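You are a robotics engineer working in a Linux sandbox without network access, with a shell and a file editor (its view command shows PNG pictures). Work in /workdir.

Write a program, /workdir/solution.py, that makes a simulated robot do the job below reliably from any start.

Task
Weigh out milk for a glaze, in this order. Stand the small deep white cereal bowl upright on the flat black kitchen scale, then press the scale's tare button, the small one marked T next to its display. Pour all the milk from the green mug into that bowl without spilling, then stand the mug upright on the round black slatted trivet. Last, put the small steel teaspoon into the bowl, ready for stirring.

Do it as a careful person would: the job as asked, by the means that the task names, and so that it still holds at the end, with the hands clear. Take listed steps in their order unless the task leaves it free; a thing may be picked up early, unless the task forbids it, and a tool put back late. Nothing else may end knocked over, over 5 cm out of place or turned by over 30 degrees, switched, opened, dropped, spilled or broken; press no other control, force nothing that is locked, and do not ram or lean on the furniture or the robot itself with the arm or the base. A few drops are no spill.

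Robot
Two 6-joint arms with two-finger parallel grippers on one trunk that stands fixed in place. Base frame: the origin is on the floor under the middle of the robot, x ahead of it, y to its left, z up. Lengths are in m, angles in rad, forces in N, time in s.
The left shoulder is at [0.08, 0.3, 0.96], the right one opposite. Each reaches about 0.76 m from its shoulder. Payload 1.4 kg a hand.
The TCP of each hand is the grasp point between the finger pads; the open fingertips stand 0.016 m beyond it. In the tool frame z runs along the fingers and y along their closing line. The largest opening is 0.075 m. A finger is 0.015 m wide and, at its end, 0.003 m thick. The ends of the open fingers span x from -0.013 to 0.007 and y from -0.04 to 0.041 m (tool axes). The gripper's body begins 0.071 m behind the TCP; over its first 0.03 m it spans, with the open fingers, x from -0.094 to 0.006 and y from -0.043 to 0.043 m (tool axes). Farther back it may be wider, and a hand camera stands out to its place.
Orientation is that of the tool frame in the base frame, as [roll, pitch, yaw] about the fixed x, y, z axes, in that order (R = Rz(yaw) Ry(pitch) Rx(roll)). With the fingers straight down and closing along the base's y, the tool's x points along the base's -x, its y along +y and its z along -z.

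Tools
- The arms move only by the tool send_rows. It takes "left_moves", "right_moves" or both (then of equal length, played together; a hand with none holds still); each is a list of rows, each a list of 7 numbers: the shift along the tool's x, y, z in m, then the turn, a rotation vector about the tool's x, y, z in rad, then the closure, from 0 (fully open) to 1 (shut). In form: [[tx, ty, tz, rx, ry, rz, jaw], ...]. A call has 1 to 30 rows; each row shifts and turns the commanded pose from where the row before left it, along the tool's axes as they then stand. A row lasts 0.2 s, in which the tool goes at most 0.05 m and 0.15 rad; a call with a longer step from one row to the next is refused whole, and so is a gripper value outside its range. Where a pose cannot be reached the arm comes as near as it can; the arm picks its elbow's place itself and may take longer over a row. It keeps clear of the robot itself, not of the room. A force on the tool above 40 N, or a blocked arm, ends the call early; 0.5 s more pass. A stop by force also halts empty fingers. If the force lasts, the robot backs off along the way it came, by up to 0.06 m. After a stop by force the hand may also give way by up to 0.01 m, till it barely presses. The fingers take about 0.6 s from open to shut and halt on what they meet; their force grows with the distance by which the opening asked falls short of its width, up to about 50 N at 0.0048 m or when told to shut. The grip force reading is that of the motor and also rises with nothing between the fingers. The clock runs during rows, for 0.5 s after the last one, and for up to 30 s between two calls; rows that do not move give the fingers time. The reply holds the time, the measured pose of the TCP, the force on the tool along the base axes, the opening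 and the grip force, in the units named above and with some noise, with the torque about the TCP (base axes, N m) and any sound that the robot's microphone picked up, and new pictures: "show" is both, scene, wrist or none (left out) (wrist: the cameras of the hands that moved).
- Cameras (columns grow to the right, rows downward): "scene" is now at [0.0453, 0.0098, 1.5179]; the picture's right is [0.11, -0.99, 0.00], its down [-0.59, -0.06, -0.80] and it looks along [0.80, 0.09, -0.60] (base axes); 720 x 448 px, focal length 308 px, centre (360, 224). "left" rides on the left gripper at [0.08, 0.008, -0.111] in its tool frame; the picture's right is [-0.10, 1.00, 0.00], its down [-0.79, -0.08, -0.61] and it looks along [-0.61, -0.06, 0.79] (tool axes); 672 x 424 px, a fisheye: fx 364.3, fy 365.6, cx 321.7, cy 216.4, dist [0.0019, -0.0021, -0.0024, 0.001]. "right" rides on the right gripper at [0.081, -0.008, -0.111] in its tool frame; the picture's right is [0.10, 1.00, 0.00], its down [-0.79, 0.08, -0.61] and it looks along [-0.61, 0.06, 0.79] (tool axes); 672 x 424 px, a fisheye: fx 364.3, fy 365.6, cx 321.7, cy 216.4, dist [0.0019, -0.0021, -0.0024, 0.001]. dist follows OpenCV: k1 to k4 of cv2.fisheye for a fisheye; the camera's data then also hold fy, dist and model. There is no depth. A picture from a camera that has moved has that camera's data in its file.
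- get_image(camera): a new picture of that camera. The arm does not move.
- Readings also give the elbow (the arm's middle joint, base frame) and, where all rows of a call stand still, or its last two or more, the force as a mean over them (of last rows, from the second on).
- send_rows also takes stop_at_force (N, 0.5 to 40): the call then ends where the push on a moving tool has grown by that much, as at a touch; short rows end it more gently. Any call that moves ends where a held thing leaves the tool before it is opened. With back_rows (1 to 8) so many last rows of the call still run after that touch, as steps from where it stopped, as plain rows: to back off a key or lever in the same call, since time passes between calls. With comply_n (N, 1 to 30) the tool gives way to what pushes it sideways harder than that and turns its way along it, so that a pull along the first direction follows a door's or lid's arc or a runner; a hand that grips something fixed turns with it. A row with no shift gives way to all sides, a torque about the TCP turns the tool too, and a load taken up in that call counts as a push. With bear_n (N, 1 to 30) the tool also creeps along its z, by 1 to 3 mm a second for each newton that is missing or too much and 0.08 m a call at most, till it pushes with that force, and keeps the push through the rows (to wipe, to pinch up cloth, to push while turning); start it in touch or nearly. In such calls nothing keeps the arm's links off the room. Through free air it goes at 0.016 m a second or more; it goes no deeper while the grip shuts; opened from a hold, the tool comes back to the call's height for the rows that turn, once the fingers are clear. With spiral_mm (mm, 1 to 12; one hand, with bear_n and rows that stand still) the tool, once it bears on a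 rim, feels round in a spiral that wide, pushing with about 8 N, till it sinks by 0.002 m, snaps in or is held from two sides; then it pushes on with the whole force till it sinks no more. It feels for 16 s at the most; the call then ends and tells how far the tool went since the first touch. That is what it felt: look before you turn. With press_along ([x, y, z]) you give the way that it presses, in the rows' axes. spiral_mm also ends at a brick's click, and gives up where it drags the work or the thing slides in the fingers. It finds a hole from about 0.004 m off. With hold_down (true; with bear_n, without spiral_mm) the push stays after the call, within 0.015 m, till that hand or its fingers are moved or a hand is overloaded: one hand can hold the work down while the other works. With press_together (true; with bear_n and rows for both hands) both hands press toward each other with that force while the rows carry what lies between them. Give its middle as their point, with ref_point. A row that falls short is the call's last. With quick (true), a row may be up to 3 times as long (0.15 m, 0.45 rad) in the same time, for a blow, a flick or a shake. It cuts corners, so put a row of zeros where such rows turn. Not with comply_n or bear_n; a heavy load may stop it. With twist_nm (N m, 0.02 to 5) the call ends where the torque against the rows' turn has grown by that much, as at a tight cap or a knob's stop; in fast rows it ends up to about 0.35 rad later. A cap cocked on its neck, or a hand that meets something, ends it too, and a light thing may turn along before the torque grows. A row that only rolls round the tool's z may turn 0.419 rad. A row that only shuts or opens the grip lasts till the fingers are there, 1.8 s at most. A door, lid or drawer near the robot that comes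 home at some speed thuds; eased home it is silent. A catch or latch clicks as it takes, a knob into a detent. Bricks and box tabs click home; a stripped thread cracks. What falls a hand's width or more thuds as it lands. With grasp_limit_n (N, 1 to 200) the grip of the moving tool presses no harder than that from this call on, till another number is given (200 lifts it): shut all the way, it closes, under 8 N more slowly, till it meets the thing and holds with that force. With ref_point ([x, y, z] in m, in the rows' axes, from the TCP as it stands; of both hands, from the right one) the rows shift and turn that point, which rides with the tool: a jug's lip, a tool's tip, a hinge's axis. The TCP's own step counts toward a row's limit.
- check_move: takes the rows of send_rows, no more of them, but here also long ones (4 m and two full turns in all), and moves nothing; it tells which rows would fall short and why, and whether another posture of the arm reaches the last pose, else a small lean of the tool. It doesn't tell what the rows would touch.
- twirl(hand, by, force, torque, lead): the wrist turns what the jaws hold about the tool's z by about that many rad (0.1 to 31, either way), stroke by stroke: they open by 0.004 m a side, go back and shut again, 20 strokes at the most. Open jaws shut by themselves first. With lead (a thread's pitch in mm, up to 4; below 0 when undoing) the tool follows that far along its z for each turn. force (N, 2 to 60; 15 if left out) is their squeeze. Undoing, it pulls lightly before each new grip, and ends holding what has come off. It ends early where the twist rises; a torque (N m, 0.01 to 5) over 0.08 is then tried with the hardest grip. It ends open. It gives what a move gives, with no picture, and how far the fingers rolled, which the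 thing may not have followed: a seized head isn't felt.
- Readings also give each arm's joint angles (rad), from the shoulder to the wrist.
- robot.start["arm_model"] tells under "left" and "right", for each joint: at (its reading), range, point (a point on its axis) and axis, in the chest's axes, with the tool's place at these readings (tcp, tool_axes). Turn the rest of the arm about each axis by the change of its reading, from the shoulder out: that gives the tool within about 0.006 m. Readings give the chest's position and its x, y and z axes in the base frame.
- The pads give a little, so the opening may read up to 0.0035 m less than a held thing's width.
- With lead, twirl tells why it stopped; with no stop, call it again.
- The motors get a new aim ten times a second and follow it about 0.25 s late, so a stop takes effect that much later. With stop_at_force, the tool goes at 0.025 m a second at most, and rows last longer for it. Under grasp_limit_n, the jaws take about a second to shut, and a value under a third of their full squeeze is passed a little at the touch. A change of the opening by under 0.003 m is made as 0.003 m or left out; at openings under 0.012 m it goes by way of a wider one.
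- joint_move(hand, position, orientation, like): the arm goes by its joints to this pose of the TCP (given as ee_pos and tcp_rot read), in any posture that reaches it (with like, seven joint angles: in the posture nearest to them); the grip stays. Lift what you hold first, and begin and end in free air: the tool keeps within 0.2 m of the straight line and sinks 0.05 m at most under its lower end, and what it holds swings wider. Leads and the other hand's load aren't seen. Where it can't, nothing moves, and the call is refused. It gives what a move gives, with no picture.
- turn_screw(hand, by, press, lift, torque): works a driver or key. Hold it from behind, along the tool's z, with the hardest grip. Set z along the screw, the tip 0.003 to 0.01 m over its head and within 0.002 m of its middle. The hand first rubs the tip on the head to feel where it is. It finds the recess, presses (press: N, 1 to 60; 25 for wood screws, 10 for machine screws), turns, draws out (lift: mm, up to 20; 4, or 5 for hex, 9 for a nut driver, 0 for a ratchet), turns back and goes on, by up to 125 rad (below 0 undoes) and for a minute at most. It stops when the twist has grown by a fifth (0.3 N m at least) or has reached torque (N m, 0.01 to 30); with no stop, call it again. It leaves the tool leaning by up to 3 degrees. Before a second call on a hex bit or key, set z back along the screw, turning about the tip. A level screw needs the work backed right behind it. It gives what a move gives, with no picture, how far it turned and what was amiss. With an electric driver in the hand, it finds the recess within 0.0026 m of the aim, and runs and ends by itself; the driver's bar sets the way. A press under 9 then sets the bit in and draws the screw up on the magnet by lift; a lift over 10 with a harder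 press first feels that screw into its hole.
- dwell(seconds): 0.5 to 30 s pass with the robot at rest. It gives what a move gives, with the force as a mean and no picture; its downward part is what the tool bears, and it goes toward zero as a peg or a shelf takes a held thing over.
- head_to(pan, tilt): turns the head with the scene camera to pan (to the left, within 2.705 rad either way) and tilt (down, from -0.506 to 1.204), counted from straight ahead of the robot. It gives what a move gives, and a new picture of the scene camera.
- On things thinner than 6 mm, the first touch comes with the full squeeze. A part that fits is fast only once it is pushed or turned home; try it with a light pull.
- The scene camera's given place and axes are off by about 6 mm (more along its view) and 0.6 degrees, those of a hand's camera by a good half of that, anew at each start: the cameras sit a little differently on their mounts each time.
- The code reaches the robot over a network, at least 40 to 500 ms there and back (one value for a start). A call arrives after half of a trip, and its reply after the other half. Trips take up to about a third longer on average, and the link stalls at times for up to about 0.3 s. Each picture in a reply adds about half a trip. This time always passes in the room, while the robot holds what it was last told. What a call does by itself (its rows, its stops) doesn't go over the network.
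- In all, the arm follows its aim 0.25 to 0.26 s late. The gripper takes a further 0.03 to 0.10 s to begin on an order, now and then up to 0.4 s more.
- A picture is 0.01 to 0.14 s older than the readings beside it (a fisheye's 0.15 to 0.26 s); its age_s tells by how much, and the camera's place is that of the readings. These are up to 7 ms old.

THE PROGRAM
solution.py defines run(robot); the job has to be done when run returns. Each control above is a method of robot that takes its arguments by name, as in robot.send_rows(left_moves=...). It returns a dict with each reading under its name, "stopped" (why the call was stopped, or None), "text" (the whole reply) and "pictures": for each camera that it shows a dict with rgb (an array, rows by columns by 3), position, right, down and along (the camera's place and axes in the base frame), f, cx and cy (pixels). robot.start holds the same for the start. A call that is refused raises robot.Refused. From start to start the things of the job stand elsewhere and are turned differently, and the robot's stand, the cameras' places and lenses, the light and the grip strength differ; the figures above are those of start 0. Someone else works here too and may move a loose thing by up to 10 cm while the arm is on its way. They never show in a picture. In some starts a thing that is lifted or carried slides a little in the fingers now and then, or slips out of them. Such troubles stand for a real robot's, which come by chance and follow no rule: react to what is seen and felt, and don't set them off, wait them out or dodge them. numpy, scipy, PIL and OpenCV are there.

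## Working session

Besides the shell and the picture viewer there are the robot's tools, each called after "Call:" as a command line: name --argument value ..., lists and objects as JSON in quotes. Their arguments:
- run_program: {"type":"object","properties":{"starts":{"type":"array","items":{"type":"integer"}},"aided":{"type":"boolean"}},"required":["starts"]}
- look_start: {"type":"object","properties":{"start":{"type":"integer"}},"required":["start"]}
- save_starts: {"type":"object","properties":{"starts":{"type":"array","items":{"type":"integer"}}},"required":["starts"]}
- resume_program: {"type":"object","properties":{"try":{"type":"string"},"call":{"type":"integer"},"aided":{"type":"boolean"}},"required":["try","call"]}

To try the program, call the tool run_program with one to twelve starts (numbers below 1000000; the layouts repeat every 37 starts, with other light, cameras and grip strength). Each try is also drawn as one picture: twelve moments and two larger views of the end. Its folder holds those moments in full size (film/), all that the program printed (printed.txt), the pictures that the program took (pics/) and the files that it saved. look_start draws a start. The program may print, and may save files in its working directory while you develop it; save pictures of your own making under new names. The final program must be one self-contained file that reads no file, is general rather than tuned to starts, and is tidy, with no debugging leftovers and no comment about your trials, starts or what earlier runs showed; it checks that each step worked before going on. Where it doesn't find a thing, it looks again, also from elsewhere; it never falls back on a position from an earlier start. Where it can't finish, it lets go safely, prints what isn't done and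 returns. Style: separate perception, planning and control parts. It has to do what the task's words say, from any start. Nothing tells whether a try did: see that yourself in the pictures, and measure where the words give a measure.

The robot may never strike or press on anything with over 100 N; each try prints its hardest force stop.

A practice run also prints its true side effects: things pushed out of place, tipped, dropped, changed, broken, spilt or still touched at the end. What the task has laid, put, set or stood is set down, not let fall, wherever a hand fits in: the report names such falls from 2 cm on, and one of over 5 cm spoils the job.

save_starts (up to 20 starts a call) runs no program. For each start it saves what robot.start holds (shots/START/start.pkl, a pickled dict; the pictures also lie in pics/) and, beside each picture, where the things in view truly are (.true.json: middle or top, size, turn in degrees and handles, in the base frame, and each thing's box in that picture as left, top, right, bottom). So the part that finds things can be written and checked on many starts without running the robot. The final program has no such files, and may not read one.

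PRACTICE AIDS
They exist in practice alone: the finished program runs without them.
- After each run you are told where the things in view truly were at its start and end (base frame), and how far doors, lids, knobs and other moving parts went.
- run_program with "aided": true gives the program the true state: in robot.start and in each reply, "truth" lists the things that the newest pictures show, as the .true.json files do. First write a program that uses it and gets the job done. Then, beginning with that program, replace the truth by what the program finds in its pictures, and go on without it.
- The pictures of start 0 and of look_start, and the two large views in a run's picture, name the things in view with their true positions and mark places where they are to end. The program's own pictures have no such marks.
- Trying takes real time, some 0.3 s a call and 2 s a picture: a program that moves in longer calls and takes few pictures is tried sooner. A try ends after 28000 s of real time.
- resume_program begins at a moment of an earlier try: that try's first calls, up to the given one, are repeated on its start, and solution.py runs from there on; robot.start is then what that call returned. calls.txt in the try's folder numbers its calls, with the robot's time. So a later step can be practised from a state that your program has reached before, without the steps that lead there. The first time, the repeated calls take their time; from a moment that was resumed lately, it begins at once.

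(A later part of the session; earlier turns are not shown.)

```bash
cd /workdir; grep -v 'stops so far' runs/048_start71/trace.txt | awk '/\[1[45][0-9] /,/\[30[0-9] /' | cut -c1-200 | head -130
```

```text
[140   255]    right {'mug': 1.0} hand [-0.7, 1.3, 1.0] 0.0 | scale [2.8, -5.0] -0.2 bowl [3.3, -5.0] mug [3.0, -4.9] 1.2 trivet [1.5, -4.8] spoon [-7.5, 2.7] 1.0
[147   264]    right {'mug': 1.0} hand [0.0, -0.9, -0.0] 0.1 | scale [2.8, -5.0] -0.2 bowl [3.3, -5.1] mug [3.0, -4.8] 1.2 trivet [1.6, -4.9] spoon [-7.5, 2.7] 1.0
[154   275]    -> pitch 13.0 off [-4.0, -1.9, 1.5] 3.8
[155   277]   grip 0.0 -> 4.6
[156   279]   lag right [3.5, -1.5, 7.6] [-0.2, -3.3, 9.2, -11.0, -0.0, -0.6] lead [-0.1, 1.9, -1.6, 1.3, 0.1, -0.3]
      #157> stopped in row 5 (right hand): the held thing left the tool; the commanded pose is now the measured one
Setback: send_rows was stopped: stopped in row 5 (right hand): the held thing left the tool; the commanded pose is now the measured one.
[157   281] recover
[158   282]  withdraw left
[163   291]  lag right [-4.6, -1.7, -19.8] [-0.0, 0.2, 0.9, 2.6, -0.0, 0.5] lead [-0.0, 0.1, -0.2, 0.0, -0.0, -0.0]
[164   292]  withdraw right
[165   295]   lag right [-5.1, -2.4, -33.3] [-0.1, 1.4, 0.4, 3.9, 0.1, 0.7] lead [0.2, -0.8, 0.6, -0.5, 0.3, 0.3]
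[166   300]   lag right [-0.1, 2.0, 13.6] [2.8, 4.1, -7.2, 6.7, 3.9, 0.6] lead [-0.2, -0.8, 0.6, 0.5, -0.3, -0.3]
[168   302]  survey
[169   303]   scene {'scale': 0.76, 'trivet': 0.94, 'bowl': 0.95, 'mug': 0.18} | scale [2.7, -5.0] -0.2 bowl [3.3, -5.0] mug [14.3, 2.7] 3.2 trivet [1.5, -4.7] spoon [-7.5, 2.7] 1.0
[169   303]   locate mug True [781.9, -116.8, 880.0] 33.2 0.83 | scale [2.7, -5.0] -0.2 bowl [3.3, -5.0] mug [3.3, -4.3] 3.2 trivet [1.5, -4.7] spoon [-7.5, 2.7] 1.0
[169   303] ===== pour_milk
[169   303] survey bowl mug
[170   305]  scene {'scale': 0.76, 'trivet': 0.94, 'bowl': 0.97, 'mug': 0.88} | scale [2.7, -4.9] -0.2 bowl [3.3, -5.0] mug [3.2, -4.3] 3.2 trivet [1.4, -4.6] spoon [-7.5, 2.7] 1.0
[170   305] take_mug
[170   305]  find_handle right
[170   305]   view right mug 45 30 -75
[173   312]    right {'scale': 0.97, 'trivet': 0.93, 'bowl': 1.0, 'mug': 0.86} hand [0.1, -1.7, 0.7] 0.2 | scale [2.7, -5.0] -0.2 bowl [3.1, -5.0] mug [3.2, -4.3] 3.2 trivet [1.6, -4.6] spoon [-7.5, 2
[173   312]   view right mug 45 -30 75
[177   322]    right {'trivet': 1.0, 'mug': 0.81} hand [-0.0, 0.0, 0.2] 0.1 | scale [2.7, -5.0] -0.2 bowl [3.1, -4.9] mug [3.3, -4.3] 3.2 trivet [1.6, -4.6] spoon [-7.5, 2.7] 1.0
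[177   322]   handle_yaw 31.9 max 12.0 at 32.0 (0.0s)
[177   322]   handle_yaw 31.9 max 12.0 at 32.0 (0.0s)
[177   322]  turn_mug right
[177   322]   plan_mug_turn pitch 17.0 at [-30.4, -20.1, 94.4] turn 50.0 move [-60.8, 36.2, 0.0] (0.9s)
[177   322]   reach_for right mug [-30.4, -20.1, 94.4] 0.045
[182   331]    right {'mug': 1.0} hand [-0.9, 0.9, 0.3] 0.1 | scale [2.7, -5.0] -0.2 bowl [3.1, -5.0] mug [3.3, -4.4] 1.9 trivet [1.5, -4.7] spoon [-7.5, 2.7] 1.0
[188   339]    right {'mug': 1.0} hand [-0.2, -0.6, -0.5] 0.1 | scale [2.8, -5.0] -0.2 bowl [3.1, -4.9] mug [3.5, -4.3] 1.9 trivet [1.7, -4.7] spoon [-7.5, 2.7] 1.0
[193   347]    -> pitch 17.0 off [0.5, 1.4, 3.6] 1.0
[194   349]   grip 0.0 -> 7.0
[199   361]  find_handle right
[199   361]   view right mug 45 30 -75
[200   365]    lag right [-2.0, -2.9, 17.1] [-0.3, -1.1, -1.2, 0.7, -0.2, -0.3] lead [0.2, -0.8, -0.7, 0.5, 0.3, -0.3]
[203   368]    right {'scale': 1.0, 'trivet': 0.82, 'bowl': 1.0, 'mug': 0.86} hand [-0.1, -1.8, -0.5] 0.2 | scale [3.0, -4.7] -0.1 bowl [3.2, -4.6] mug [2.8, -4.2] -1.1 trivet [2.0, -4.5] spoon [-7.5,
[203   368]   view right mug 45 -30 75
[207   378]    right {'trivet': 0.91, 'mug': 0.81} hand [-0.1, -0.2, -0.6] 0.1 | scale [3.1, -4.7] -0.1 bowl [3.3, -4.6] mug [3.1, -3.7] -1.1 trivet [2.1, -4.4] spoon [-7.5, 2.7] 1.0
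[207   378]   handle_yaw None max 8.0 at 74.0 (0.0s)
[207   378]   view right mug 55 0 0
[210   384]    right {'scale': 0.93, 'bowl': 1.0, 'mug': 0.87} hand [0.0, 0.3, -0.6] 0.3 | scale [3.2, -4.5] -0.1 bowl [3.4, -4.4] mug [3.2, -3.7] -1.1 trivet [2.3, -4.3] spoon [-7.5, 2.7] 1.0
[210   384]   handle_yaw 84.0 max 19.2 at 84.0 (0.0s)
[210   384]   handle_yaw 84.0 max 19.2 at 84.0 (0.0s)
[210   384]  turn_mug right
[210   384]   plan_mug_turn pitch 28.0 at [-35.0, 8.6, 94.3] turn 80.0 move [-142.0, 32.7, 0.0] (0.6s)
[210   384]   reach_for right mug [-35.0, 8.6, 94.3] 0.045
[214   390]    right {'mug': 0.98} hand [-0.1, -0.7, 0.3] 0.1 | scale [3.3, -4.5] -0.1 bowl [3.5, -4.3] mug [3.4, -3.6] 1.0 trivet [2.4, -4.3] spoon [-7.5, 2.7] 1.0
[218   395]    right {'scale': 0.78, 'mug': 0.96} hand [-0.7, 0.4, -0.1] 0.0 | scale [3.4, -4.4] -0.1 bowl [3.6, -4.2] mug [3.6, -3.5] 1.0 trivet [2.5, -4.2] spoon [-7.5, 2.7] 1.0
[221   400]    -> pitch 28.0 off [3.4, -0.2, 1.0] 0.6
[222   402]   grip 0.0 -> 8.1
[227   416]  find_handle right
[227   416]   view right mug 45 30 -75
[231   422]    right {'trivet': 0.95, 'bowl': 1.0, 'mug': 0.35} hand [0.2, -0.8, -0.8] 0.1 | scale [3.3, -4.4] -0.2 bowl [3.5, -4.2] mug [-4.9, 3.9] -8.0 trivet [2.4, -4.2] spoon [-7.5, 2.7] 1.0
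[231   422]    locate mug True [594.4, -57.4, 880.0] 164.0 0.85 | scale [3.4, -4.4] -0.2 bowl [3.6, -4.2] mug [1.6, -3.7] -8.0 trivet [2.4, -4.2] spoon [-7.5, 2.7] 1.0
[231   422]   view right mug 45 -30 75
[235   432]    right {'trivet': 0.62, 'bowl': 1.0, 'mug': 0.85} hand [0.5, -0.3, -0.3] 0.4 | scale [3.4, -4.3] -0.2 bowl [3.6, -4.1] mug [1.6, -3.8] -8.0 trivet [2.4, -4.1] spoon [-7.5, 2.7] 1.0
[235   432]   handle_yaw 172.4 max 15.7 at 176.0 (0.0s)
[235   432]   handle_yaw 172.4 max 15.7 at 176.0 (0.0s)
[235   432]  reach_for right mug [57.0, 0.0, 51.0] 0.045
[240   440]   right {'mug': 0.98} hand [0.1, -0.2, 0.2] 0.0 | scale [3.4, -4.3] -0.2 bowl [3.6, -4.1] mug [1.6, -3.8] 0.4 trivet [2.4, -4.1] spoon [-7.5, 2.7] 1.0
[244   445]   right {'mug': 1.0} hand [0.4, 0.5, 0.0] 0.0 | scale [3.5, -4.2] -0.1 bowl [3.7, -4.0] mug [1.7, -3.7] 0.4 trivet [2.6, -4.1] spoon [-7.5, 2.7] 1.0
[247   450]   -> pitch 27.0 off [-0.7, -0.1, 0.3] 0.3
[249   452]  locate mug True [599.2, -57.8, 880.0] 172.4 1.00 | scale [3.5, -4.2] -0.1 bowl [3.7, -4.1] mug [2.4, -4.8] 1.4 trivet [2.6, -4.1] spoon [-7.5, 2.7] 1.0
[249   452]  lift right mug 3.7
[250   454]   grip 0.0 -> 12.4
[251   457]   true (1, 0.91)
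[251   457]   -> opening 12.4 weight 3.7
[251   457] ===== pour_milk
[253   458] right {'mug': 0.96} hand [0.0, -0.0, 0.0] 0.0 | scale [3.5, -4.2] -0.1 bowl [3.7, -4.1] mug* [5.3, -5.1, 0.8] tilt 0.4 trivet [2.6, -4.1] spoon [-7.5, 2.7] 1.0
[254   458] scene {'scale': 0.72, 'trivet': 0.85, 'bowl': 0.98} | scale [3.5, -4.2] -0.1 bowl [3.7, -4.0] mug* [5.3, -5.0, 0.8] tilt 0.4 trivet [2.5, -4.1] spoon [-7.5, 2.7] 1.0
[254   458] Pour margin 9.6 short 0.0 lip -80.0 ways [90.0, 120.0] (0.1s)
[258   467] right {'mug': 1.0} hand [0.0, 0.0, 0.0] 0.0 | scale [3.5, -4.2] -0.1 bowl [3.7, -4.0] mug* [6.2, -3.5, 1.0] tilt 1.3 trivet [2.5, -4.1] spoon [-7.5, 2.7] 1.0
[259   467] scene {'scale': 0.73, 'bowl': 0.95} | scale [3.4, -4.2] -0.1 bowl [3.7, -4.0] mug* [6.2, -3.5, 1.0] tilt 1.3 trivet [2.5, -4.0] spoon [-7.5, 2.7] 1.0
[262   472] right {'mug': 1.0, 'scale': 0.94} hand [-0.9, -0.4, -3.1] 0.3 | scale [3.3, -4.3] -0.2 bowl [3.6, -4.1] mug* [6.0, -4.5, -1.3] tilt 22.7 trivet [2.3, -4.1] spoon [-7.5, 2.7] 1.0
[263   472] scene {'scale': 0.79, 'bowl': 0.94} | scale [3.3, -4.3] -0.2 bowl [3.6, -4.1] mug* [6.0, -4.5, -1.3] tilt 22.7 trivet [2.3, -4.1] spoon [-7.5, 2.7] 1.0
[266   478] right {'mug': 0.96, 'scale': 1.0} hand [-0.1, 0.6, -0.8] 0.2 | scale [3.2, -4.4] -0.2 bowl [3.5, -4.2] mug* [2.1, -5.2, 0.2] tilt 44.7 trivet [2.3, -4.2] spoon [-7.5, 2.7] 1.0
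[267   478] scene {'scale': 0.73, 'trivet': 0.64, 'bowl': 1.0} | scale [3.2, -4.4] -0.2 bowl [3.5, -4.1] mug* [2.1, -5.2, 0.2] tilt 44.7 trivet [2.3, -4.2] spoon [-7.5, 2.7] 1.0
      #268> stopped in row 21 (right hand): the arm was blocked; the commanded pose is now the measured one
Setback: send_rows was stopped: stopped in row 21 (right hand): the arm was blocked; the commanded pose is now the measured one.
[268   485] recover
[269   486]  withdraw left
[274   495]  lag right [1.5, 0.9, -15.1] [-0.0, 1.0, 0.4, 0.1, -0.1, 0.1] lead [0.0, 0.8, 0.3, -0.5, 0.0, 0.0]
[275   496]  survey
[276   497]   scene {'mug': 0.85, 'scale': 0.71, 'trivet': 0.76, 'bowl': 0.91} | scale [2.8, -4.7] -0.2 bowl [3.1, -4.5] mug* [-0.6, -6.7, 2.3] tilt 113.0 trivet [1.8, -4.6] spoon [-7.5, 2.7] 1.0
[276   497] ===== pour_milk
[278   499] right {'mug': 1.0, 'scale': 1.0, 'bowl': 0.88} hand [2.3, -0.0, -0.6] 0.2 | scale [2.8, -4.8] -0.2 bowl [3.0, -4.5] mug* [4.5, -3.3, 2.0] tilt 112.9 trivet [2.1, -4.9] spoon [-7.5, 2.7] 1.
[279   499] scene {'mug': 0.75, 'scale': 0.67, 'trivet': 0.76, 'bowl': 0.97} | scale [2.9, -4.8] -0.2 bowl [3.1, -4.4] mug* [3.4, -5.0, 1.1] tilt 113.4 trivet [2.2, -4.9] spoon [-7.5, 2.7] 1.0
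[279   499] Pour margin 11.0 short 0.0 lip -70.0 ways [105.0, 120.0] (0.1s)
[284   512] right {'mug': 0.96} hand [0.0, 0.0, 0.0] 0.0 | scale [2.9, -4.8] -0.2 bowl [3.1, -4.4] mug* [6.4, -2.6, 0.6] tilt 0.6 trivet [2.2, -4.9] spoon [-7.5, 2.7] 1.0
[285   512] scene {'mug': 0.86, 'scale': 0.71, 'bowl': 0.94} | scale [2.8, -4.8] -0.2 bowl [3.1, -4.4] mug* [5.4, -3.7, 0.4] tilt 0.6 trivet [2.2, -4.8] spoon [-7.5, 2.7] 1.0
[286   516] lag right [-0.3, -1.6, -9.1] [-0.2, 0.3, 0.7, 0.2, -0.3, 0.2] lead [0.2, -0.8, 0.6, -0.5, 0.3, -0.3]
[288   518] right {'mug': 0.96, 'scale': 0.84} hand [-1.3, -0.3, -3.2] 0.3 | scale [2.7, -4.9] -0.2 bowl [3.0, -4.5] mug* [3.3, -3.9, -0.7] tilt 21.8 trivet [1.9, -4.9] spoon [-7.5, 2.7] 1.0
[289   518] scene {'scale': 0.73, 'bowl': 0.94} | scale [2.7, -4.9] -0.2 bowl [3.0, -4.5] mug* [3.3, -3.9, -0.7] tilt 21.8 trivet [1.9, -4.9] spoon [-7.5, 2.7] 1.0
[292   523] right {'mug': 0.98, 'scale': 1.0} hand [0.5, 0.3, 0.7] 0.1 | scale [2.8, -4.8] -0.2 bowl [3.1, -4.4] mug* [2.5, -4.2, -0.4] tilt 45.8 trivet [2.0, -4.8] spoon [-7.5, 2.7] 1.0
[293   523] scene {'scale': 0.69, 'trivet': 0.68, 'bowl': 1.0} | scale [2.8, -4.8] -0.2 bowl [3.1, -4.4] mug* [2.5, -4.2, -0.4] tilt 45.8 trivet [2.0, -4.8] spoon [-7.5, 2.7] 1.0
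[294   528] lag right [1.5, 2.2, -9.2] [-0.0, -0.1, 0.8, 1.0, -0.3, 0.2] lead [-0.2, 0.8, -0.6, -0.5, -0.3, -0.3]
[297   533] right {'mug': 0.98, 'bowl': 0.92} hand [0.0, 0.2, 0.2] 0.0 | scale [2.8, -4.8] -0.2 bowl [3.1, -4.4] mug* [3.7, -6.4, 1.8] tilt 114.4 trivet [2.1, -4.8] spoon [-7.5, 2.7] 1.0
[298   539] plan_set_down pitch 27.1 lean 0.0 slide 2.0 (0.0s)
[301   547] view left scale 68 0 0 [0.0, -0.086, 0.018]
```

```bash
cd /workdir; wc -l src/*.py; cat src/a_base.py
```

```text
  265 src/a_base.py
  523 src/b_see.py
  100 src/c_find.py
  425 src/d_plan.py
  189 src/e_ctl.py
  412 src/f_job.py
 1914 total
"""Weigh out milk for a glaze.

The left arm stands the bowl on the scale and presses tare. The right arm turns the mug until it can
take it by the handle, pours the milk and stands the mug on the trivet. The left arm then lays the
teaspoon into the bowl. Each step is checked, and begun afresh after a setback.

Parts: geometry, perception, planning, control, and the job that strings them together.
"""

from itertools import product

import cv2
import numpy as np
from scipy.spatial.transform import Rotation

rad = np.radians
UP = np.array([0.0, 0.0, 1.0])
SIDES = ("left", "right")
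OUTLINED = ("scale", "trivet", "bowl", "mug")

# Sizes of the things (m). A thing's frame lies in the middle of its foot.
TABLE_Z = 0.88
BOWL_R, BOWL_H = 0.075, 0.068
BOWL_WALL = np.array([[0.030, 0.0], [0.053, 0.018], [0.063, 0.032], [0.070, 0.050], [0.075, 0.068]])
SCALE_W, SCALE_D, SCALE_H = 0.169, 0.2195, 0.018
DISPLAY_AT, DISPLAY_W, DISPLAY_D = np.array([0.0, -0.0856, SCALE_H]), 0.0604, 0.025
BUTTON = np.array([0.055, -0.0858, 0.021])
MUG_R, MUG_H = 0.039, 0.095
MUG_HANDLE = np.array([[0.043, 0, 0.077], [0.052, 0, 0.083], [0.061, 0, 0.080], [0.068, 0, 0.071],
                       [0.072, 0, 0.058], [0.070, 0, 0.045], [0.064, 0, 0.034], [0.055, 0, 0.024],
                       [0.045, 0, 0.019]])
TRIVET_R, TRIVET_H = 0.090, 0.018
FOOT_R = {"bowl": 0.030, "mug": 0.036, "spoon": 0.0}
# Along the spoon, from the end of its handle to its tip: place, half width and height.
SPOON = 0.001 * np.array([[-70, 2, 2], [-62, 5, 2], [-40, 4.7, 3.5], [-20, 3.5, 7.5], [0, 2.5, 11], [18, 1.8, 13],
                          [24, 3, 12], [30, 10, 11], [38, 13.5, 10], [47, 14.5, 10], [56, 13, 10], [64, 9, 10],
                          [70, 2, 10]])

# The hand, in tool axes.
FULL_OPENING = 0.075
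FINGER_EDGE = 0.001 * np.array([[3, 24.5, -50], [3, 21, -40], [3, 12.6, -20], [3, 8.6, -10], [3, 6.2, 0],
                                [3, 3.7, 14], [3, 2.5, 17.5], [2, 0, 17.5], [-13, 0, 12], [-23, 0, 0],
                                [-35, 0, -20], [-46, 0, -36], [-50, 0, -50]])


class Setback(Exception):
    """Something did not go as planned, and the step has to be begun afresh."""


# ======================================================================================
# Geometry
# ======================================================================================

def norm(v):
    return float(np.linalg.norm(v))


def unit(v):
    return np.asarray(v, float) / norm(v)


def wrap(angle):
    return (angle + np.pi) % (2 * np.pi) - np.pi


def turn(vector):
    return Rotation.from_rotvec(vector).as_matrix()


def turn_of(matrix):
    return Rotation.from_matrix(matrix).as_rotvec()


def heading(angle):
    return np.array([np.cos(angle), np.sin(angle), 0.0])


def azimuth(v):
    return float(np.arctan2(v[1], v[0]))


def arc(radius, z, start, end, count, closed=False):
    a = np.linspace(start, end, count, endpoint=not closed)
    return np.column_stack([radius * np.cos(a), radius * np.sin(a), np.full(count, z)])


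def circle(radius, z, count):
    return arc(radius, z, 0, 2 * np.pi, count, closed=True)


def spread(points, count, closed=True):
    """Evenly spaced points along a polyline."""
    points = np.vstack([points, points[:1]]) if closed else np.asarray(points)
    s = np.r_[0, np.cumsum(np.linalg.norm(np.diff(points, axis=0), axis=1))]
    t = (np.arange(count) + 0.5) / count * s[-1]
    return np.column_stack([np.interp(t, s, column) for column in points.T])


def rounded_rectangle(width, depth, corner, z):
    signs = [(1, 1), (-1, 1), (-1, -1), (1, -1)]
    return np.vstack([arc(corner, z, k * np.pi / 2, (k + 1) * np.pi / 2, 7)
                      + [sx * (width / 2 - corner), sy * (depth / 2 - corner), 0]
                      for k, (sx, sy) in enumerate(signs)])


class Pose:
    """A rigid transform. Twists are six numbers in base axes: a turn, then a shift."""

    def __init__(self, p, R=None):
        self.p = np.array(p, float)
        self.R = np.eye(3) if R is None else np.array(R, float)

    def __matmul__(self, other):
        if isinstance(other, Pose):
            return Pose(self.p + self.R @ other.p, self.R @ other.R)
        return np.asarray(other) @ self.R.T + self.p

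    def inverse(self):
        return Pose(-self.R.T @ self.p, self.R.T)

    def shifted(self, shift):
        return Pose(self.p + shift, self.R)

    def turned(self, vector, about):
        Q = turn(vector)
        return Pose(about + Q @ (self.p - about), Q @ self.R)

    def twisted(self, twist):
        return Pose(self.p + twist[3:], turn(twist[:3]) @ self.R)

    def twist_to(self, other):
        return np.r_[turn_of(other.R @ self.R.T), other.p - self.p]

    def toward(self, other, share):
        return self.twisted(share * self.twist_to(other))

    @property
    def yaw(self):
        return azimuth(self.R[:, 0])

    @property
    def tilt(self):
        return float(np.arccos(np.clip(self.R[2, 2], -1, 1)))


def upright(p, yaw=0.0):
    return Pose(p, turn(UP * yaw))


def tool_at(p, bearing, pitch, roll=0.0, point=(0, 0, 0)):
    """The tool pose with `point` (tool axes) at p and the fingers along `bearing`, `pitch`
    below level. With no roll they close sideways and the camera hangs below them."""
    z = np.cos(pitch) * heading(bearing) - np.sin(pitch) * UP
    y = heading(bearing + np.pi / 2)
    R = np.column_stack([np.cross(y, z), y, z]) @ turn([0, 0, roll])
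    return Pose(p - R @ np.asarray(point, float), R)


def distance_to(name, pose, points):
    """How far points lie outside a thing, taken as a simple solid."""
    if name == "handle":
        return np.linalg.norm(points[..., None, :] - pose @ MUG_HANDLE, axis=-1).min(-1) - 0.007
    x, y, z = np.moveaxis(pose.inverse() @ points, -1, 0)
    if name == "scale":
        aside, top = np.maximum(np.abs(x) - SCALE_W / 2, np.abs(y) - SCALE_D / 2), SCALE_H
    elif name == "bowl":
        aside, top = np.hypot(x, y) - np.interp(z, BOWL_WALL[:, 1], BOWL_WALL[:, 0]), BOWL_H
    elif name == "trivet":
        aside, top = np.hypot(x, y) - TRIVET_R, TRIVET_H
    elif name == "mug":
        aside, top = np.hypot(x, y) - MUG_R, MUG_H
    else:
        aside, top = np.hypot(np.maximum(np.abs(x) - 0.056, 0), y) - SPOON[:, 1].max(), SPOON[:, 2].max()
    beyond = np.maximum(z - top, -z)
    return np.where((aside > 0) & (beyond > 0), np.hypot(aside, beyond), np.maximum(aside, beyond))


class Kinematics:
    """Closed-form model of one arm, with its measures taken from the robot's own arm model."""

    MOVING = [0, 1, 3, 4, 5, 6]

    def __init__(self, start, side):
        model = start["arm_model"][side]
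        at, points, self.limits = (np.array(model[key])[self.MOVING] for key in ("at", "point", "range"))
        self.sign = 1 if side == "left" else -1
        self.base = np.array(start["chest position"]) + [points[0, 0], points[0, 1], points[1, 2]]
        upper, fore = points[2] - points[1], points[3] - points[2]
        self.offset = norm((points[1] - points[0])[:2])
        self.upper, self.fore = norm(upper), norm(fore)
        self.straight = at[2] - np.arccos(unit(upper) @ unit(fore))
        in_tool = (points - model["tcp"]) @ np.array(model["tool_axes"]).T
        self.wrist = np.array([in_tool[5, 0], 0.0, in_tool[4, 2]])
        self.link = in_tool[4, 2] - in_tool[3, 2]
        self.home = at

    def chain(self, q):
        """Shoulder, elbow, wrist joint and wrist centre, then the tool's pose."""
        out = heading(-self.sign * q[0])
        pitch = q[1] + q[2] + q[3]

        def leaning(angle):
            return np.sin(angle) * out + np.cos(angle) * UP

        joints = self.base + np.cumsum([self.offset * out, self.upper * leaning(q[1]),
                                        self.fore * leaning(q[1] + q[2] - self.straight),
                                        self.link * leaning(pitch)], axis=0)
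        swing, roll = self.sign * (q[4] - np.pi / 2), -self.sign * q[5]
        z = np.cos(swing) * leaning(pitch) + np.sin(swing) * np.array([-out[1], out[0], 0.0])
        x = leaning(pitch + np.pi / 2)
        y = np.cross(z, x)
        c, s = np.cos(roll), np.sin(roll)
        R = np.column_stack([c * x + s * y, c * y - s * x, z])
        return joints, Pose(joints[3] - R @ self.wrist, R)

    def pose(self, q):
        return self.chain(q)[1]

    def solve(self, pose):
        """The joint angles, and how much farther the arm could stretch (below 0: out of reach)."""
        centre = pose @ self.wrist - self.base
        bearing = azimuth(centre)
        out, side = heading(bearing), heading(bearing + np.pi / 2)
        z = pose.R[:, 2]
        pitch = wrap(np.arctan2(z @ out, z[2]) - np.pi / 2) + np.pi / 2
        swing = np.arcsin(np.clip(z @ side, -1, 1))
        r = centre @ out - self.offset - self.link * np.sin(pitch)
        h = centre[2] - self.link * np.cos(pitch)
        span = np.hypot(r, h)
        bend = np.arccos(np.clip((span ** 2 - self.upper ** 2 - self.fore ** 2)
                                 / (2 * self.upper * self.fore), -1, 1))
        lift = np.arctan2(r, h) - np.arctan2(self.fore * np.sin(bend), self.upper + self.fore * np.cos(bend))
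        x = np.cos(pitch) * out - np.sin(pitch) * UP
        roll = np.arctan2(z @ np.cross(x, pose.R[:, 0]), pose.R[:, 0] @ x)
        q = np.array([-self.sign * bearing, lift, bend + self.straight, pitch - lift - bend - self.straight,
                      np.pi / 2 + self.sign * swing, -self.sign * roll])
        return q, self.upper + self.fore - span

    def room(self, q):
        """The least angle that is left to a joint's end."""
        return min(np.min(q - self.limits[:, 0]), np.min(self.limits[:, 1] - q))

    def jacobian(self, q):
        joints, tool = self.chain(q)
        out = heading(-self.sign * q[0])
        side = np.array([-out[1], out[0], 0.0])
        pitch = q[1] + q[2] + q[3]
        axes = np.array([-self.sign * UP, side, side, side,
                         self.sign * (np.sin(pitch) * UP - np.cos(pitch) * out), -self.sign * tool.R[:, 2]])
        origins = np.vstack([self.base, joints, joints[3]])
        return np.vstack([axes.T, np.cross(axes, tool.p - origins).T])

    def bearing(self, p):
        return azimuth(p - self.base)

    def distance(self, p):
        return norm((p - self.base)[:2])


def read_pose(reply, side):
    return Pose(reply[side + "_ee_pos"], Rotation.from_euler("xyz", reply[side + "_tcp_rot"]).as_matrix())


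def read_joints(reply, side):
    return np.array(reply[side + "_joint angles"])[Kinematics.MOVING]
```

```bash
cd /workdir; cat src/d_plan.py
```

```text
# ======================================================================================
# Planning
# ======================================================================================

# Near full stretch a loaded arm swings and jerks, so it keeps this much of its length in hand.
LOADED_SLACK = 0.02


def hand_spheres(opening):
    """Spheres (x, y, z, radius in tool axes) that outline a hand."""
    finger = np.array([[-0.003, 0.002, 0.013, 0.004], [-0.001, 0.003, 0.0, 0.004], [-0.017, 0.003, 0.0, 0.004],
                       [-0.003, 0.007, -0.02, 0.007], [-0.028, 0.006, -0.02, 0.007], [-0.046, 0.008, -0.034, 0.008],
                       [-0.008, 0.013, -0.052, 0.013], [-0.036, 0.012, -0.052, 0.013], [-0.062, 0.012, -0.052, 0.013],
                       [-0.083, 0.012, -0.058, 0.013]]) + [0, opening / 2, 0, 0]
    body = [[x, y, -0.086, 0.015] for x in (-0.08, -0.044, -0.008) for y in (-0.035, 0.0, 0.035)]
    camera = [[0.088, -0.012, -0.12, 0.016], [0.088, 0.012, -0.12, 0.016], [0.05, 0, -0.117, 0.01]]
    wrist = [[-0.044, 0, z, 0.038] for z in (-0.13, -0.17, -0.2)]
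    return np.vstack([finger, finger * [1, -1, 1, 1], body, camera, wrist])


def thing_spheres(name, pose, swell=0.0):
    """Spheres that outline a thing at a pose."""
    if name == "spoon":
        return np.column_stack([pose @ (SPOON * [1, 0, 1]), SPOON[:, 1] + swell])
    rings = BOWL_WALL if name == "bowl" else [(MUG_R, z) for z in np.linspace(0, MUG_H, 9)]
    points = pose @ np.vstack([circle(radius, z, 16) for radius, z in rings])
    return np.column_stack([points, np.full(len(points), swell)])


def stood_off(pose, share=1.0):
    """The pose from which the fingers come in to a grasp, or that share of the way to it."""
    return pose.shifted(share * (0.012 * UP - 0.042 * pose.R[:, 2]))


class Planner:
    """Tells which poses one arm can take, how much room the hand has there, and how it gets there."""

    def __init__(self, side, belief):
        self.side, self.belief, self.kinematics = side, belief, belief.kinematics[side]

    def pose_at(self, q):
        read = self.kinematics.pose(q)
        return read.twisted(self.belief.hand_errors(self.side, q, read.R) @ self.belief.mean)

    def joints(self, pose):
        """The motor angles that truly put the hand at this pose, and the stretch that is left."""
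        q, slack = self.kinematics.solve(pose)
        for _ in range(2 if slack > -0.04 else 0):
            error = self.belief.hand_errors(self.side, q, pose.R) @ self.belief.mean
            q, slack = self.kinematics.solve(pose.twisted(-error))
        return q, slack

    def wrist_room(self, q):
        """How much farther the wrist can bend down. One that is bent farther than it reads stops well short."""
        offset = self.belief.mean[self.belief.block[self.side]][3]
        return self.kinematics.limits[3, 1] - 3 * max(offset, 0) - q[3]

    def margin(self, pose):
        """About how far the pose lies inside the arm's range (m)."""
        q, slack = self.joints(pose)
        return min(slack, 0.15 * (min(self.kinematics.room(q), self.wrist_room(q)) - 0.03))

    def forearm_room(self, pose):
        """How far the wrist end of the forearm stays above the table and the flat things on it."""
        return self.kinematics.chain(self.joints(pose)[0])[0][2, 2] - TABLE_Z - 0.07

    def pulled_in(self, pose, slack=0.005):
        """The pose, drawn level toward the shoulder and tipped up as far as the arm's length and its wrist ask."""
        for _ in range(5):
            q, spare = self.joints(pose)
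            missing, overbent = max(slack - spare, 0), max(0.04 - self.wrist_room(q), 0)
            if missing < 1e-4 and overbent < 1e-3:
                break
            out = heading(self.kinematics.bearing(pose @ self.kinematics.wrist))
            pose = pose.turned(0.35 * overbent * np.cross(out, UP), pose.p).shifted(-missing * out)
        return pose

    def clearance(self, pose, spheres, ignore=()):
        return float(np.min(self.belief.gaps(pose @ spheres[:, :3], ignore) - spheres[:, 3]))

    def route(self, start, goal, opening, level=False):
        """Poses by way of which the hand and its load get to the goal clear of everything: along
        straight lines where the load has to stay level, else by the joints."""
        spheres, load = hand_spheres(opening), self.belief.carried(self.side)
        if load:
            spheres = np.vstack([spheres, thing_spheres(load, self.belief.in_hand(load))])
        wanted, climb, slack = (0.025, 0.2, LOADED_SLACK) if level else (0.03, 0.1, 0.005)
        ends = [(pose.p, self.clearance(pose, spheres) - 0.003) for pose in (start, goal)]

        def spare(a, b):
            qa, qb = self.joints(a)[0], self.joints(b)[0]
            poses = [a.toward(b, s) if level else self.pose_at(qa + s * (qb - qa)) for s in np.linspace(0, 1, 14)[1:]]
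            return min(self.clearance(pose, spheres) - min(wanted, *(gap + climb * norm(pose.p - p) for p, gap in ends))
                       for pose in poses)

        best = (-np.inf, None)
        lifts = (0.0, 0.02, 0.045, 0.07, 0.11) if level else (0.0, 0.04, 0.08, 0.13)
        for first, last in sorted(product(lifts, lifts), key=sum):
            stops = [pose.shifted(lift * UP) for pose, lift in ((start, first), (goal, last)) if lift]
            stops = [self.pulled_in(pose, slack) for pose in stops + [goal]]
            best = max(best, (min(map(spare, [start] + stops, stops)), stops), key=lambda route: route[0])
            if best[0] >= 0:
                break
        return best[1]

    def parking(self):
        sign = self.kinematics.sign
        return tool_at(self.kinematics.base + [0.24, 0.1 * sign, 0.1], 0.3 * sign, rad(62))

    def viewpoint(self, target, pitch, swing=0.0, roll=0.0):
        """A free pose near the one asked for, from which the hand's camera looks at the target."""
        bearing, spheres = self.kinematics.bearing(target), hand_spheres(FULL_OPENING)
        choices = product(rad([0, 20]), (1.0, 0.6, 0.0), np.arange(0.14, 0.3, 0.02), rad([0, 8, 16]))
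        poses = (tool_at(target, bearing + share * swing, pitch - lower - more, roll, point=(0, 0, distance))
                 for more, share, distance, lower in choices)
        return first_fitting(poses, lambda pose: min(self.margin(pose), self.clearance(pose, spheres) - 0.025),
                             0.015, "look from close by")


def first_fitting(candidates, margin_of, wanted, what):
    """The first candidate with the margin that is wanted, else the one with the widest margin."""
    best = (0.0, None)
    for candidate in candidates:
        best = max(best, (margin_of(candidate), candidate), key=lambda pair: pair[0])
        if best[0] >= wanted:
            break
    if best[1] is None:
        raise Setback(f"there is no way to {what}")
    return best[1]


def plan_set_down(plan, name, spot):
    """The hand's pose at which the held thing stands on a spot. If the thing has slid so far that
    the hand then has no room, it is left leaning on its foot's edge, from where it rights itself."""
    now, in_hand = plan.belief.thing(name), plan.belief.in_hand(name)
    kept = now.yaw + plan.kinematics.bearing(spot) - plan.kinematics.bearing(now.p)

    def hand_for(yaw, lean):
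        pose = upright(spot, yaw) @ in_hand.inverse()
        across = heading(azimuth(pose.R[:, 2]) + np.pi / 2)
        return pose.turned(lean * across, spot).shifted(FOOT_R[name] * np.sin(lean) * UP)

    def margin_of(pose):
        return min(0.4 * plan.margin(pose) + 0.011, plan.clearance(pose, hand_spheres(0.045)) - 0.004)

    for lean in rad([0, 5, 10, 15, 20, 25, 30]):
        poses = [hand_for(kept + aside, lean) for aside in rad(sorted(range(-90, 91, 6), key=abs))]
        if any(margin_of(pose) > 0 for pose in poses):
            break
    return first_fitting(poses, margin_of, 0.014, f"set the {name} down")


# ---- the bowl and the scale

BOWL_OPENING = 0.036
FINGERTIP = np.array([0.0, 0.0, 0.0175])


def bowl_spot(belief):
    """The middle of the scale's plate, or a little nearer to the arms where that is far for them."""
    spot, shift = belief.thing("scale") @ [0, 0.008, SCALE_H], np.zeros(3)
    for side, easy_reach in (("right", 0.74), ("left", 0.68)):
        arm = belief.kinematics[side]
        shift -= max(arm.distance(spot + shift) - easy_reach, 0) * heading(arm.bearing(spot))
    return spot + shift * 0.03 / max(norm(shift), 0.03)


def rim_pinch(around, lean, flare=rad(18), depth=0.027, wall=0.004):
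    """The pose, in the bowl's frame, that pinches its wall at an angle round it, leaning along the rim."""
    out = heading(around)
    down, along = -np.sin(flare) * out - np.cos(flare) * UP, np.sign(lean) * np.cross(UP, out)
    cos, sin = np.cos(lean), abs(np.sin(lean))
    x, z = sin * down - cos * along, cos * down + sin * along
    R = np.column_stack([x, np.cross(z, x), z])
    chord = depth * sin / cos + 0.015 * cos
    radius = (BOWL_R + np.sqrt((BOWL_R - wall) ** 2 - (chord / 2) ** 2)) / 2
    corner = BOWL_H * UP + radius * out + depth * down + (depth * sin / cos - chord / 2) * along
    return Pose(corner - R @ [0.003, 0, 0.017], R)


def plan_bowl_grasp(plan, spot):
    """The most upright pinch, in the bowl's frame, with which the arm also reaches the spot."""
    bowl = plan.belief.thing("bowl")
    bearing = plan.kinematics.bearing(bowl.p)
    placed_at = upright(spot, bowl.yaw + plan.kinematics.bearing(spot) - bearing)
    choices = product((10, 20, 30, 37, 44, 50, 56, 62), (0, 20, 35, 50, 65, 80), (1, -1))
    grasps = (rim_pinch(bearing - bowl.yaw + np.pi + sign * rad(aside), sign * rad(lean)) for lean, aside, sign in choices)

    def margin_of(grasp):
        poses = bowl @ grasp, placed_at @ grasp, placed_at.shifted(0.02 * UP) @ grasp
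        room = min(plan.clearance(pose, hand_spheres(BOWL_OPENING), ["bowl"]) for pose in poses[:2])
        return min(room - 0.005, *map(plan.margin, poses))

    return first_fitting(grasps, margin_of, 0.008, "carry the bowl to the scale")


def plan_press(plans):
    """The side of the arm that is to press the tare button, and the pose, in the scale's frame, at
    which its shut fingers just touch it."""
    scale = plans[0].belief.thing("scale")
    button = scale @ BUTTON
    choices = product((54, 50, 46), plans, (0, 15, -15, 30, -30), (-80, 80))
    presses = ((plan, tool_at(button, plan.kinematics.bearing(button) + rad(swing), rad(pitch), rad(roll), FINGERTIP))
               for pitch, plan, swing, roll in choices)

    def margin_of(press):
        plan, pose = press
        room = plan.clearance(pose, hand_spheres(0.0), ["scale", "table"])
        return min(room, plan.margin(pose.shifted(0.015 * UP)) + 0.005)

    plan, pose = first_fitting(presses, margin_of, 0.016, "reach the tare button")
    return plan.side, scale.inverse() @ pose


# ---- the mug

MUG_OPENING = 0.045
HANDLE_PITCHES = rad([27, 30, 24, 35])
# Pinches of the wall, from the firmest to the one that reaches farthest: pitch, and how far the tips pass the axis.
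PINCHES = [(rad(28), 0.005), (rad(22), 0.005), (rad(17), 0.005), (rad(15), 0.0), (rad(13), -0.005),
           (rad(13), -0.009), (rad(13), -0.013)]


def handle_grasp(pitch):
    """The pose, in the mug's frame, that takes it by the handle. The fingertips stand against its wall
    under the handle's upper root, which keeps it from pivoting, and the camera stays off the table."""
    return tool_at(np.array([0.057, 0, max(0.051, 0.025 + 0.088 * np.cos(pitch) - 0.12 * np.sin(pitch))]), np.pi, pitch)


def wall_pinch(bearing, side, pitch, ahead):
    """The pose, in the mug's frame, that pinches its wall just under the rim, on its left (1) or right (-1)."""
    corner = (MUG_H - 0.004 - 0.015 * pitch) * UP + turn(UP * bearing) @ [ahead, side * (MUG_R - 0.004), 0]
    return tool_at(corner, bearing, pitch, point=(0.003, 0, 0.017))


def room_at_mug(plan, pose):
    """The room that the hand has to take a pose at the mug, and to come in to it."""
    room = plan.margin(pose) + 0.003
    for stage in (pose, stood_off(pose)) if room > 0 else ():
        room = min(room, plan.clearance(stage, hand_spheres(MUG_OPENING), ["mug", "handle"]))
    return room


def plan_handle_grasp(plan, mug):
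    """A grasp by the handle for the mug at this pose, or None."""
    if np.cos(mug.yaw - plan.kinematics.bearing(mug.p)) > -0.2:
        return None
    return next((grasp for grasp in map(handle_grasp, HANDLE_PITCHES) if room_at_mug(plan, mug @ grasp) > 0.007), None)


def mug_places(plan):
    """Free places near the mug that lie amid the other things, and so on the table."""
    belief, mug = plan.belief, plan.belief.thing("mug")
    feet = [belief.thing(name) @ circle(radius, 0, 12) for name, radius in
            (("scale", SCALE_W / 2), ("trivet", TRIVET_R), ("mug", MUG_R), ("spoon", 0.015)) if name in belief.resting()]
    hull = cv2.convexHull(np.vstack(feet)[:, :2].astype(np.float32))
    out = heading(plan.kinematics.bearing(mug.p))
    places = [mug.p - back * out + aside * np.cross(UP, out)
              for back, aside in product(np.arange(0, 0.16, 0.025), np.arange(-0.075, 0.08, 0.025))]

    def free(place):
        way = mug.p + np.linspace(0, 1, 9)[:, None] * (place - mug.p) + 0.012 * UP
        gaps = plan.belief.gaps(way, ["mug", "handle", "table"]) - MUG_R
        inside = cv2.pointPolygonTest(hull, place[:2].tolist(), True)
        return gaps.min() >= min(gaps[0] - 0.001, 0.012) and gaps[-1] > 0.012 and inside > MUG_R

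    return [mug.p] + [place for place in places if norm(place - mug.p) > 0.001 and free(place)]


def plan_mug_turn(plan):
    """The next pinch (in the mug's frame) and the pose to slide the mug to with it, on the shortest
    way to a mug whose handle can be taken. Angles are counted in steps from the handle."""
    mug, step, steps = plan.belief.thing("mug"), rad(10), np.arange(36)
    handle = np.column_stack([MUG_HANDLE[1:-1], np.full(len(MUG_HANDLE) - 2, 0.007)])

    def clears_handle(k, side):
        return np.abs(wrap(k * step + side * np.pi / 2)) > rad(55)

    def room(place, k, side, pinch):
        return room_at_mug(plan, upright(place, mug.yaw) @ wall_pinch(k * step, side, *pinch))

    def facing(place):
        return steps[np.cos(mug.yaw + steps * step - plan.kinematics.bearing(place)) > 0.2]

    def handle_is_free(pose):
        return plan.clearance(pose, handle, ["mug", "handle", "table"]) > 0.004

    def effort_left(place):
        """For each turn of the mug, the number of pinches that it would still need at this place."""
        poses = [upright(place, mug.yaw + k * step) for k in steps]
        fits = np.array([plan_handle_grasp(plan, pose) is not None for pose in poses])
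        effort = np.where(fits, 0.15 * sum(~np.roll(fits, shift) for shift in (-2, -1, 1, 2)), np.inf)
        ways = {side: [k for k in facing(place) if room(place, k, side, PINCHES[1]) > 0.013] for side in (1, -1)}
        for _, side in product(range(4 if all(map(handle_is_free, poses)) else 0), ways):
            for a, b in product(ways[side], repeat=2):
                effort = np.minimum(effort, np.where(clears_handle(a - steps, side), 1, np.inf) + np.roll(effort, a - b))
        return effort

    def slides_freely(pinch, goal, least):
        poses = (mug.toward(goal, share) for share in np.linspace(1, 0, 9)[:-1])
        return all(room_at_mug(plan, pose @ pinch) > least and handle_is_free(pose) for pose in poses)

    picks = [(wall_pinch(a * step, side, *pinch), rank, min(room(mug.p, a, side, pinch), 0.012))
             for a, side, (rank, pinch) in product(facing(mug.p), (1, -1), enumerate(PINCHES)) if clears_handle(a, side)]
    least = min(0.008, max(spare for _, _, spare in picks) - 0.001)
    options = []
    for place in mug_places(plan):
        effort, way = effort_left(place), norm(place - mug.p)
        for (pinch, rank, spare), k in product(picks, range(-14, 15)):
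            if spare > max(least, -0.005) and np.isfinite(effort[k]) and (k or way):
                cost = effort[k] + 1.5 * way + 0.01 * abs(k) + 0.15 * rank - 50 * spare
                options.append((cost, pinch, spare, upright(place, mug.yaw + k * step)))
    for _, pinch, spare, goal in sorted(options, key=lambda option: option[0]):
        if slides_freely(pinch, goal, spare - 0.002):
            return pinch, goal
    raise Setback("there is no way to turn the mug's handle toward the hand")


class Pour:
    """A way to tip the mug to the left over the bowl. The lip moves in over the rim as the mug
    tips, and stays as low as the room between mug and bowl allows."""

    READY, TOP = rad(45), rad(116)
    TILTS, BACK = rad([0, 20, 40, 70, 116]), [0.105, 0.07, 0.045, 0.035, 0.015]
    HEIGHTS = np.arange(0.02, 0.13, 0.004)

    def __init__(self, plan, in_hand):
        self.plan, self.in_hand = plan, in_hand
        self.margin, self.short, self.lip, self.ways = -np.inf, 0.0, 0.0, (0.0, 0.0)
        for short in (0.0, 0.01, 0.02, 0.03):
            for lip in rad([-90, -80, -100, -70, -110, -60]):
                margins, ways = zip(*(self.best_way(tilt, short, lip) for tilt in (self.READY, self.TOP)))
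                if min(margins) > self.margin + 0.001:
                    self.margin, self.short, self.lip, self.ways = min(margins), short, lip, ways
            if self.margin > 0.008:
                break

    def best_way(self, tilt, short, lip):
        """The margin of reach at one tilt, and the direction of pouring that gives it."""
        def margin_of(way):
            pose = self.pose_for(tilt, short, lip, way)
            rooms = self.plan.margin(pose), self.plan.joints(pose)[1] - LOADED_SLACK + 0.005, self.plan.forearm_room(pose)
            return min(*rooms, 0.015) - 0.002 * abs(way - np.pi / 2)

        return max((margin_of(way), way) for way in rad(np.arange(45, 136, 15)))

    def pose_for(self, tilt, short, lip, way):
        bowl = self.plan.belief.thing("bowl")
        bearing = self.plan.kinematics.bearing(bowl.p)
        toward = heading(bearing + way)
        R = turn(np.cross(UP, toward) * tilt) @ turn(UP * (bearing + way - lip))
        at = bowl.p + BOWL_H * UP - np.interp(tilt, self.TILTS, self.BACK) * toward - short * heading(bearing)
        pose = Pose(at - R @ (MUG_R * heading(lip) + MUG_H * UP), R) @ self.in_hand.inverse()
        spheres = np.vstack([hand_spheres(0.014), thing_spheres("mug", self.in_hand, 0.006)])
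        points = pose @ spheres[:, :3] + self.HEIGHTS[:, None, None] * UP
        room = np.min(self.plan.belief.gaps(points, ["mug", "handle", "spoon"]) - spheres[:, 3], axis=1)
        return pose.shifted(np.interp(0.012, np.maximum.accumulate(room), self.HEIGHTS) * UP)

    def pose(self, tilt):
        """The hand's pose at a tilt, for the mug as it now sits in the fingers."""
        self.in_hand = self.plan.belief.in_hand("mug")
        short = self.short + np.interp(tilt, [0.0, self.READY], [0.035, 0.0])
        return self.pose_for(tilt, short, self.lip, np.interp(tilt, [self.READY, self.TOP], self.ways))


# ---- the spoon

SPOON_OPENING = 0.023
SPOON_RELEASE = 0.02
SPOON_HELD_AT = 0.007
FINGER_END = np.array([[-0.008, 0.0, 0.018], [0.007, 0.0, 0.018]])


def plan_spoon_grasp(plan):
    """The pose, in the spoon's frame, that has the shut fingers' ends on the table under its arched handle.
    The finger toward the robot should be the higher one and close to the spoon, or it may catch on the table's edge."""
    spoon = plan.belief.thing("spoon")
    safe_side, place = 8 * np.sin(spoon.yaw), np.array([SPOON_HELD_AT, -0.002 * np.sin(spoon.yaw), 0.0])
    choices = sorted(product((12, 20, 28), range(-32, 33, 4), range(-24, 25, 4)),
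                     key=lambda c: 0.7 * abs(c[0] - 12) + abs(c[1] - safe_side) + 0.7 * abs(c[2]))
    turns = (turn(UP * rad(skew)) @ turn([rad(aside), 0, 0]) @ turn([0, -rad(lean), 0]) @ np.diag([1, -1, -1])
             for lean, aside, skew in choices)
    grasps = (Pose(place - np.r_[0.011 * R[:2, 2], min(FINGER_END @ R[2])], R) for R in turns)

    def margin_of(grasp):
        room = plan.clearance(spoon @ grasp, hand_spheres(SPOON_OPENING), ["spoon", "table"])
        return min(room, plan.margin(spoon @ grasp), plan.margin((spoon @ grasp).shifted(0.01 * UP)) + 0.003)

    return first_fitting(grasps, margin_of, 0.006, "take the spoon")


def spoon_outlooks(plan):
    """Free poses from which the whole spoon shows. They are much like the grasp, so the hand errs alike in both."""
    spoon, grasp = plan.belief.thing("spoon"), plan_spoon_grasp(plan)
    poses = (plan.pulled_in(spoon @ grasp.shifted([ahead, 0, height]))
             for ahead, height in ((0.04, 0.045), (0.02, 0.07), (0.04, 0.1)))
    return [pose for pose in poses if plan.clearance(pose, hand_spheres(FULL_OPENING)) > 0.012]


def plan_spoon_rest(plan):
    """The hand's pose, in the bowl's frame, at which the held spoon lies as flat in the bowl as the fingers allow."""
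    bowl, in_hand = plan.belief.thing("bowl"), plan.belief.in_hand("spoon")
    bearing, shaft = plan.kinematics.bearing(bowl.p), spread(SPOON * [1, 0, 1], 40, closed=False)
    wall = bowl @ np.vstack([circle(radius - 0.002, z, 72) for radius, z in [*spread(BOWL_WALL[2:], 6, False), BOWL_WALL[-1]]])
    hand, options = hand_spheres(SPOON_RELEASE), []
    for swing, pitch, roll in product(range(-45, 46, 15), range(0, 56, 6), range(-105, 106, 5)):
        pose = tool_at(bowl.p + 0.013 * UP, bearing + rad(swing), rad(pitch), rad(roll), in_hand @ shaft[-1])
        along = (pose @ in_hand).R[:, 0]
        slope = np.arctan2(-along[2], norm(along[:2]))
        for past in (0.02, 0.01, 0.0, -0.01) if rad(32) < slope < rad(60) else ():
            options.append((slope - 4 * past + 0.1 * abs(rad(swing)), pose.shifted(past * unit(along * [1, 1, 0]))))

    def off_wall(points):
        return np.linalg.norm(points[:, None] - wall, axis=-1).min(1) - 0.002

    def margin_of(pose):
        room = min(plan.margin(pose), plan.margin(pose.shifted(0.05 * UP)) + 0.01)
        for stage in (pose, pose.shifted(-0.015 * pose.R[:, 2])) if room > 0 else ():
            room = min(room, np.min(off_wall(stage @ hand[:, :3]) - hand[:, 3]), plan.clearance(stage, hand, ["bowl"]))
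        return min(room, off_wall(pose @ in_hand @ shaft).min() + 0.003) if room > 0 else room

    poses = (pose for _, pose in sorted(options, key=lambda option: option[0]))
    return bowl.inverse() @ first_fitting(poses, margin_of, 0.008, "lay the spoon into the bowl")
```

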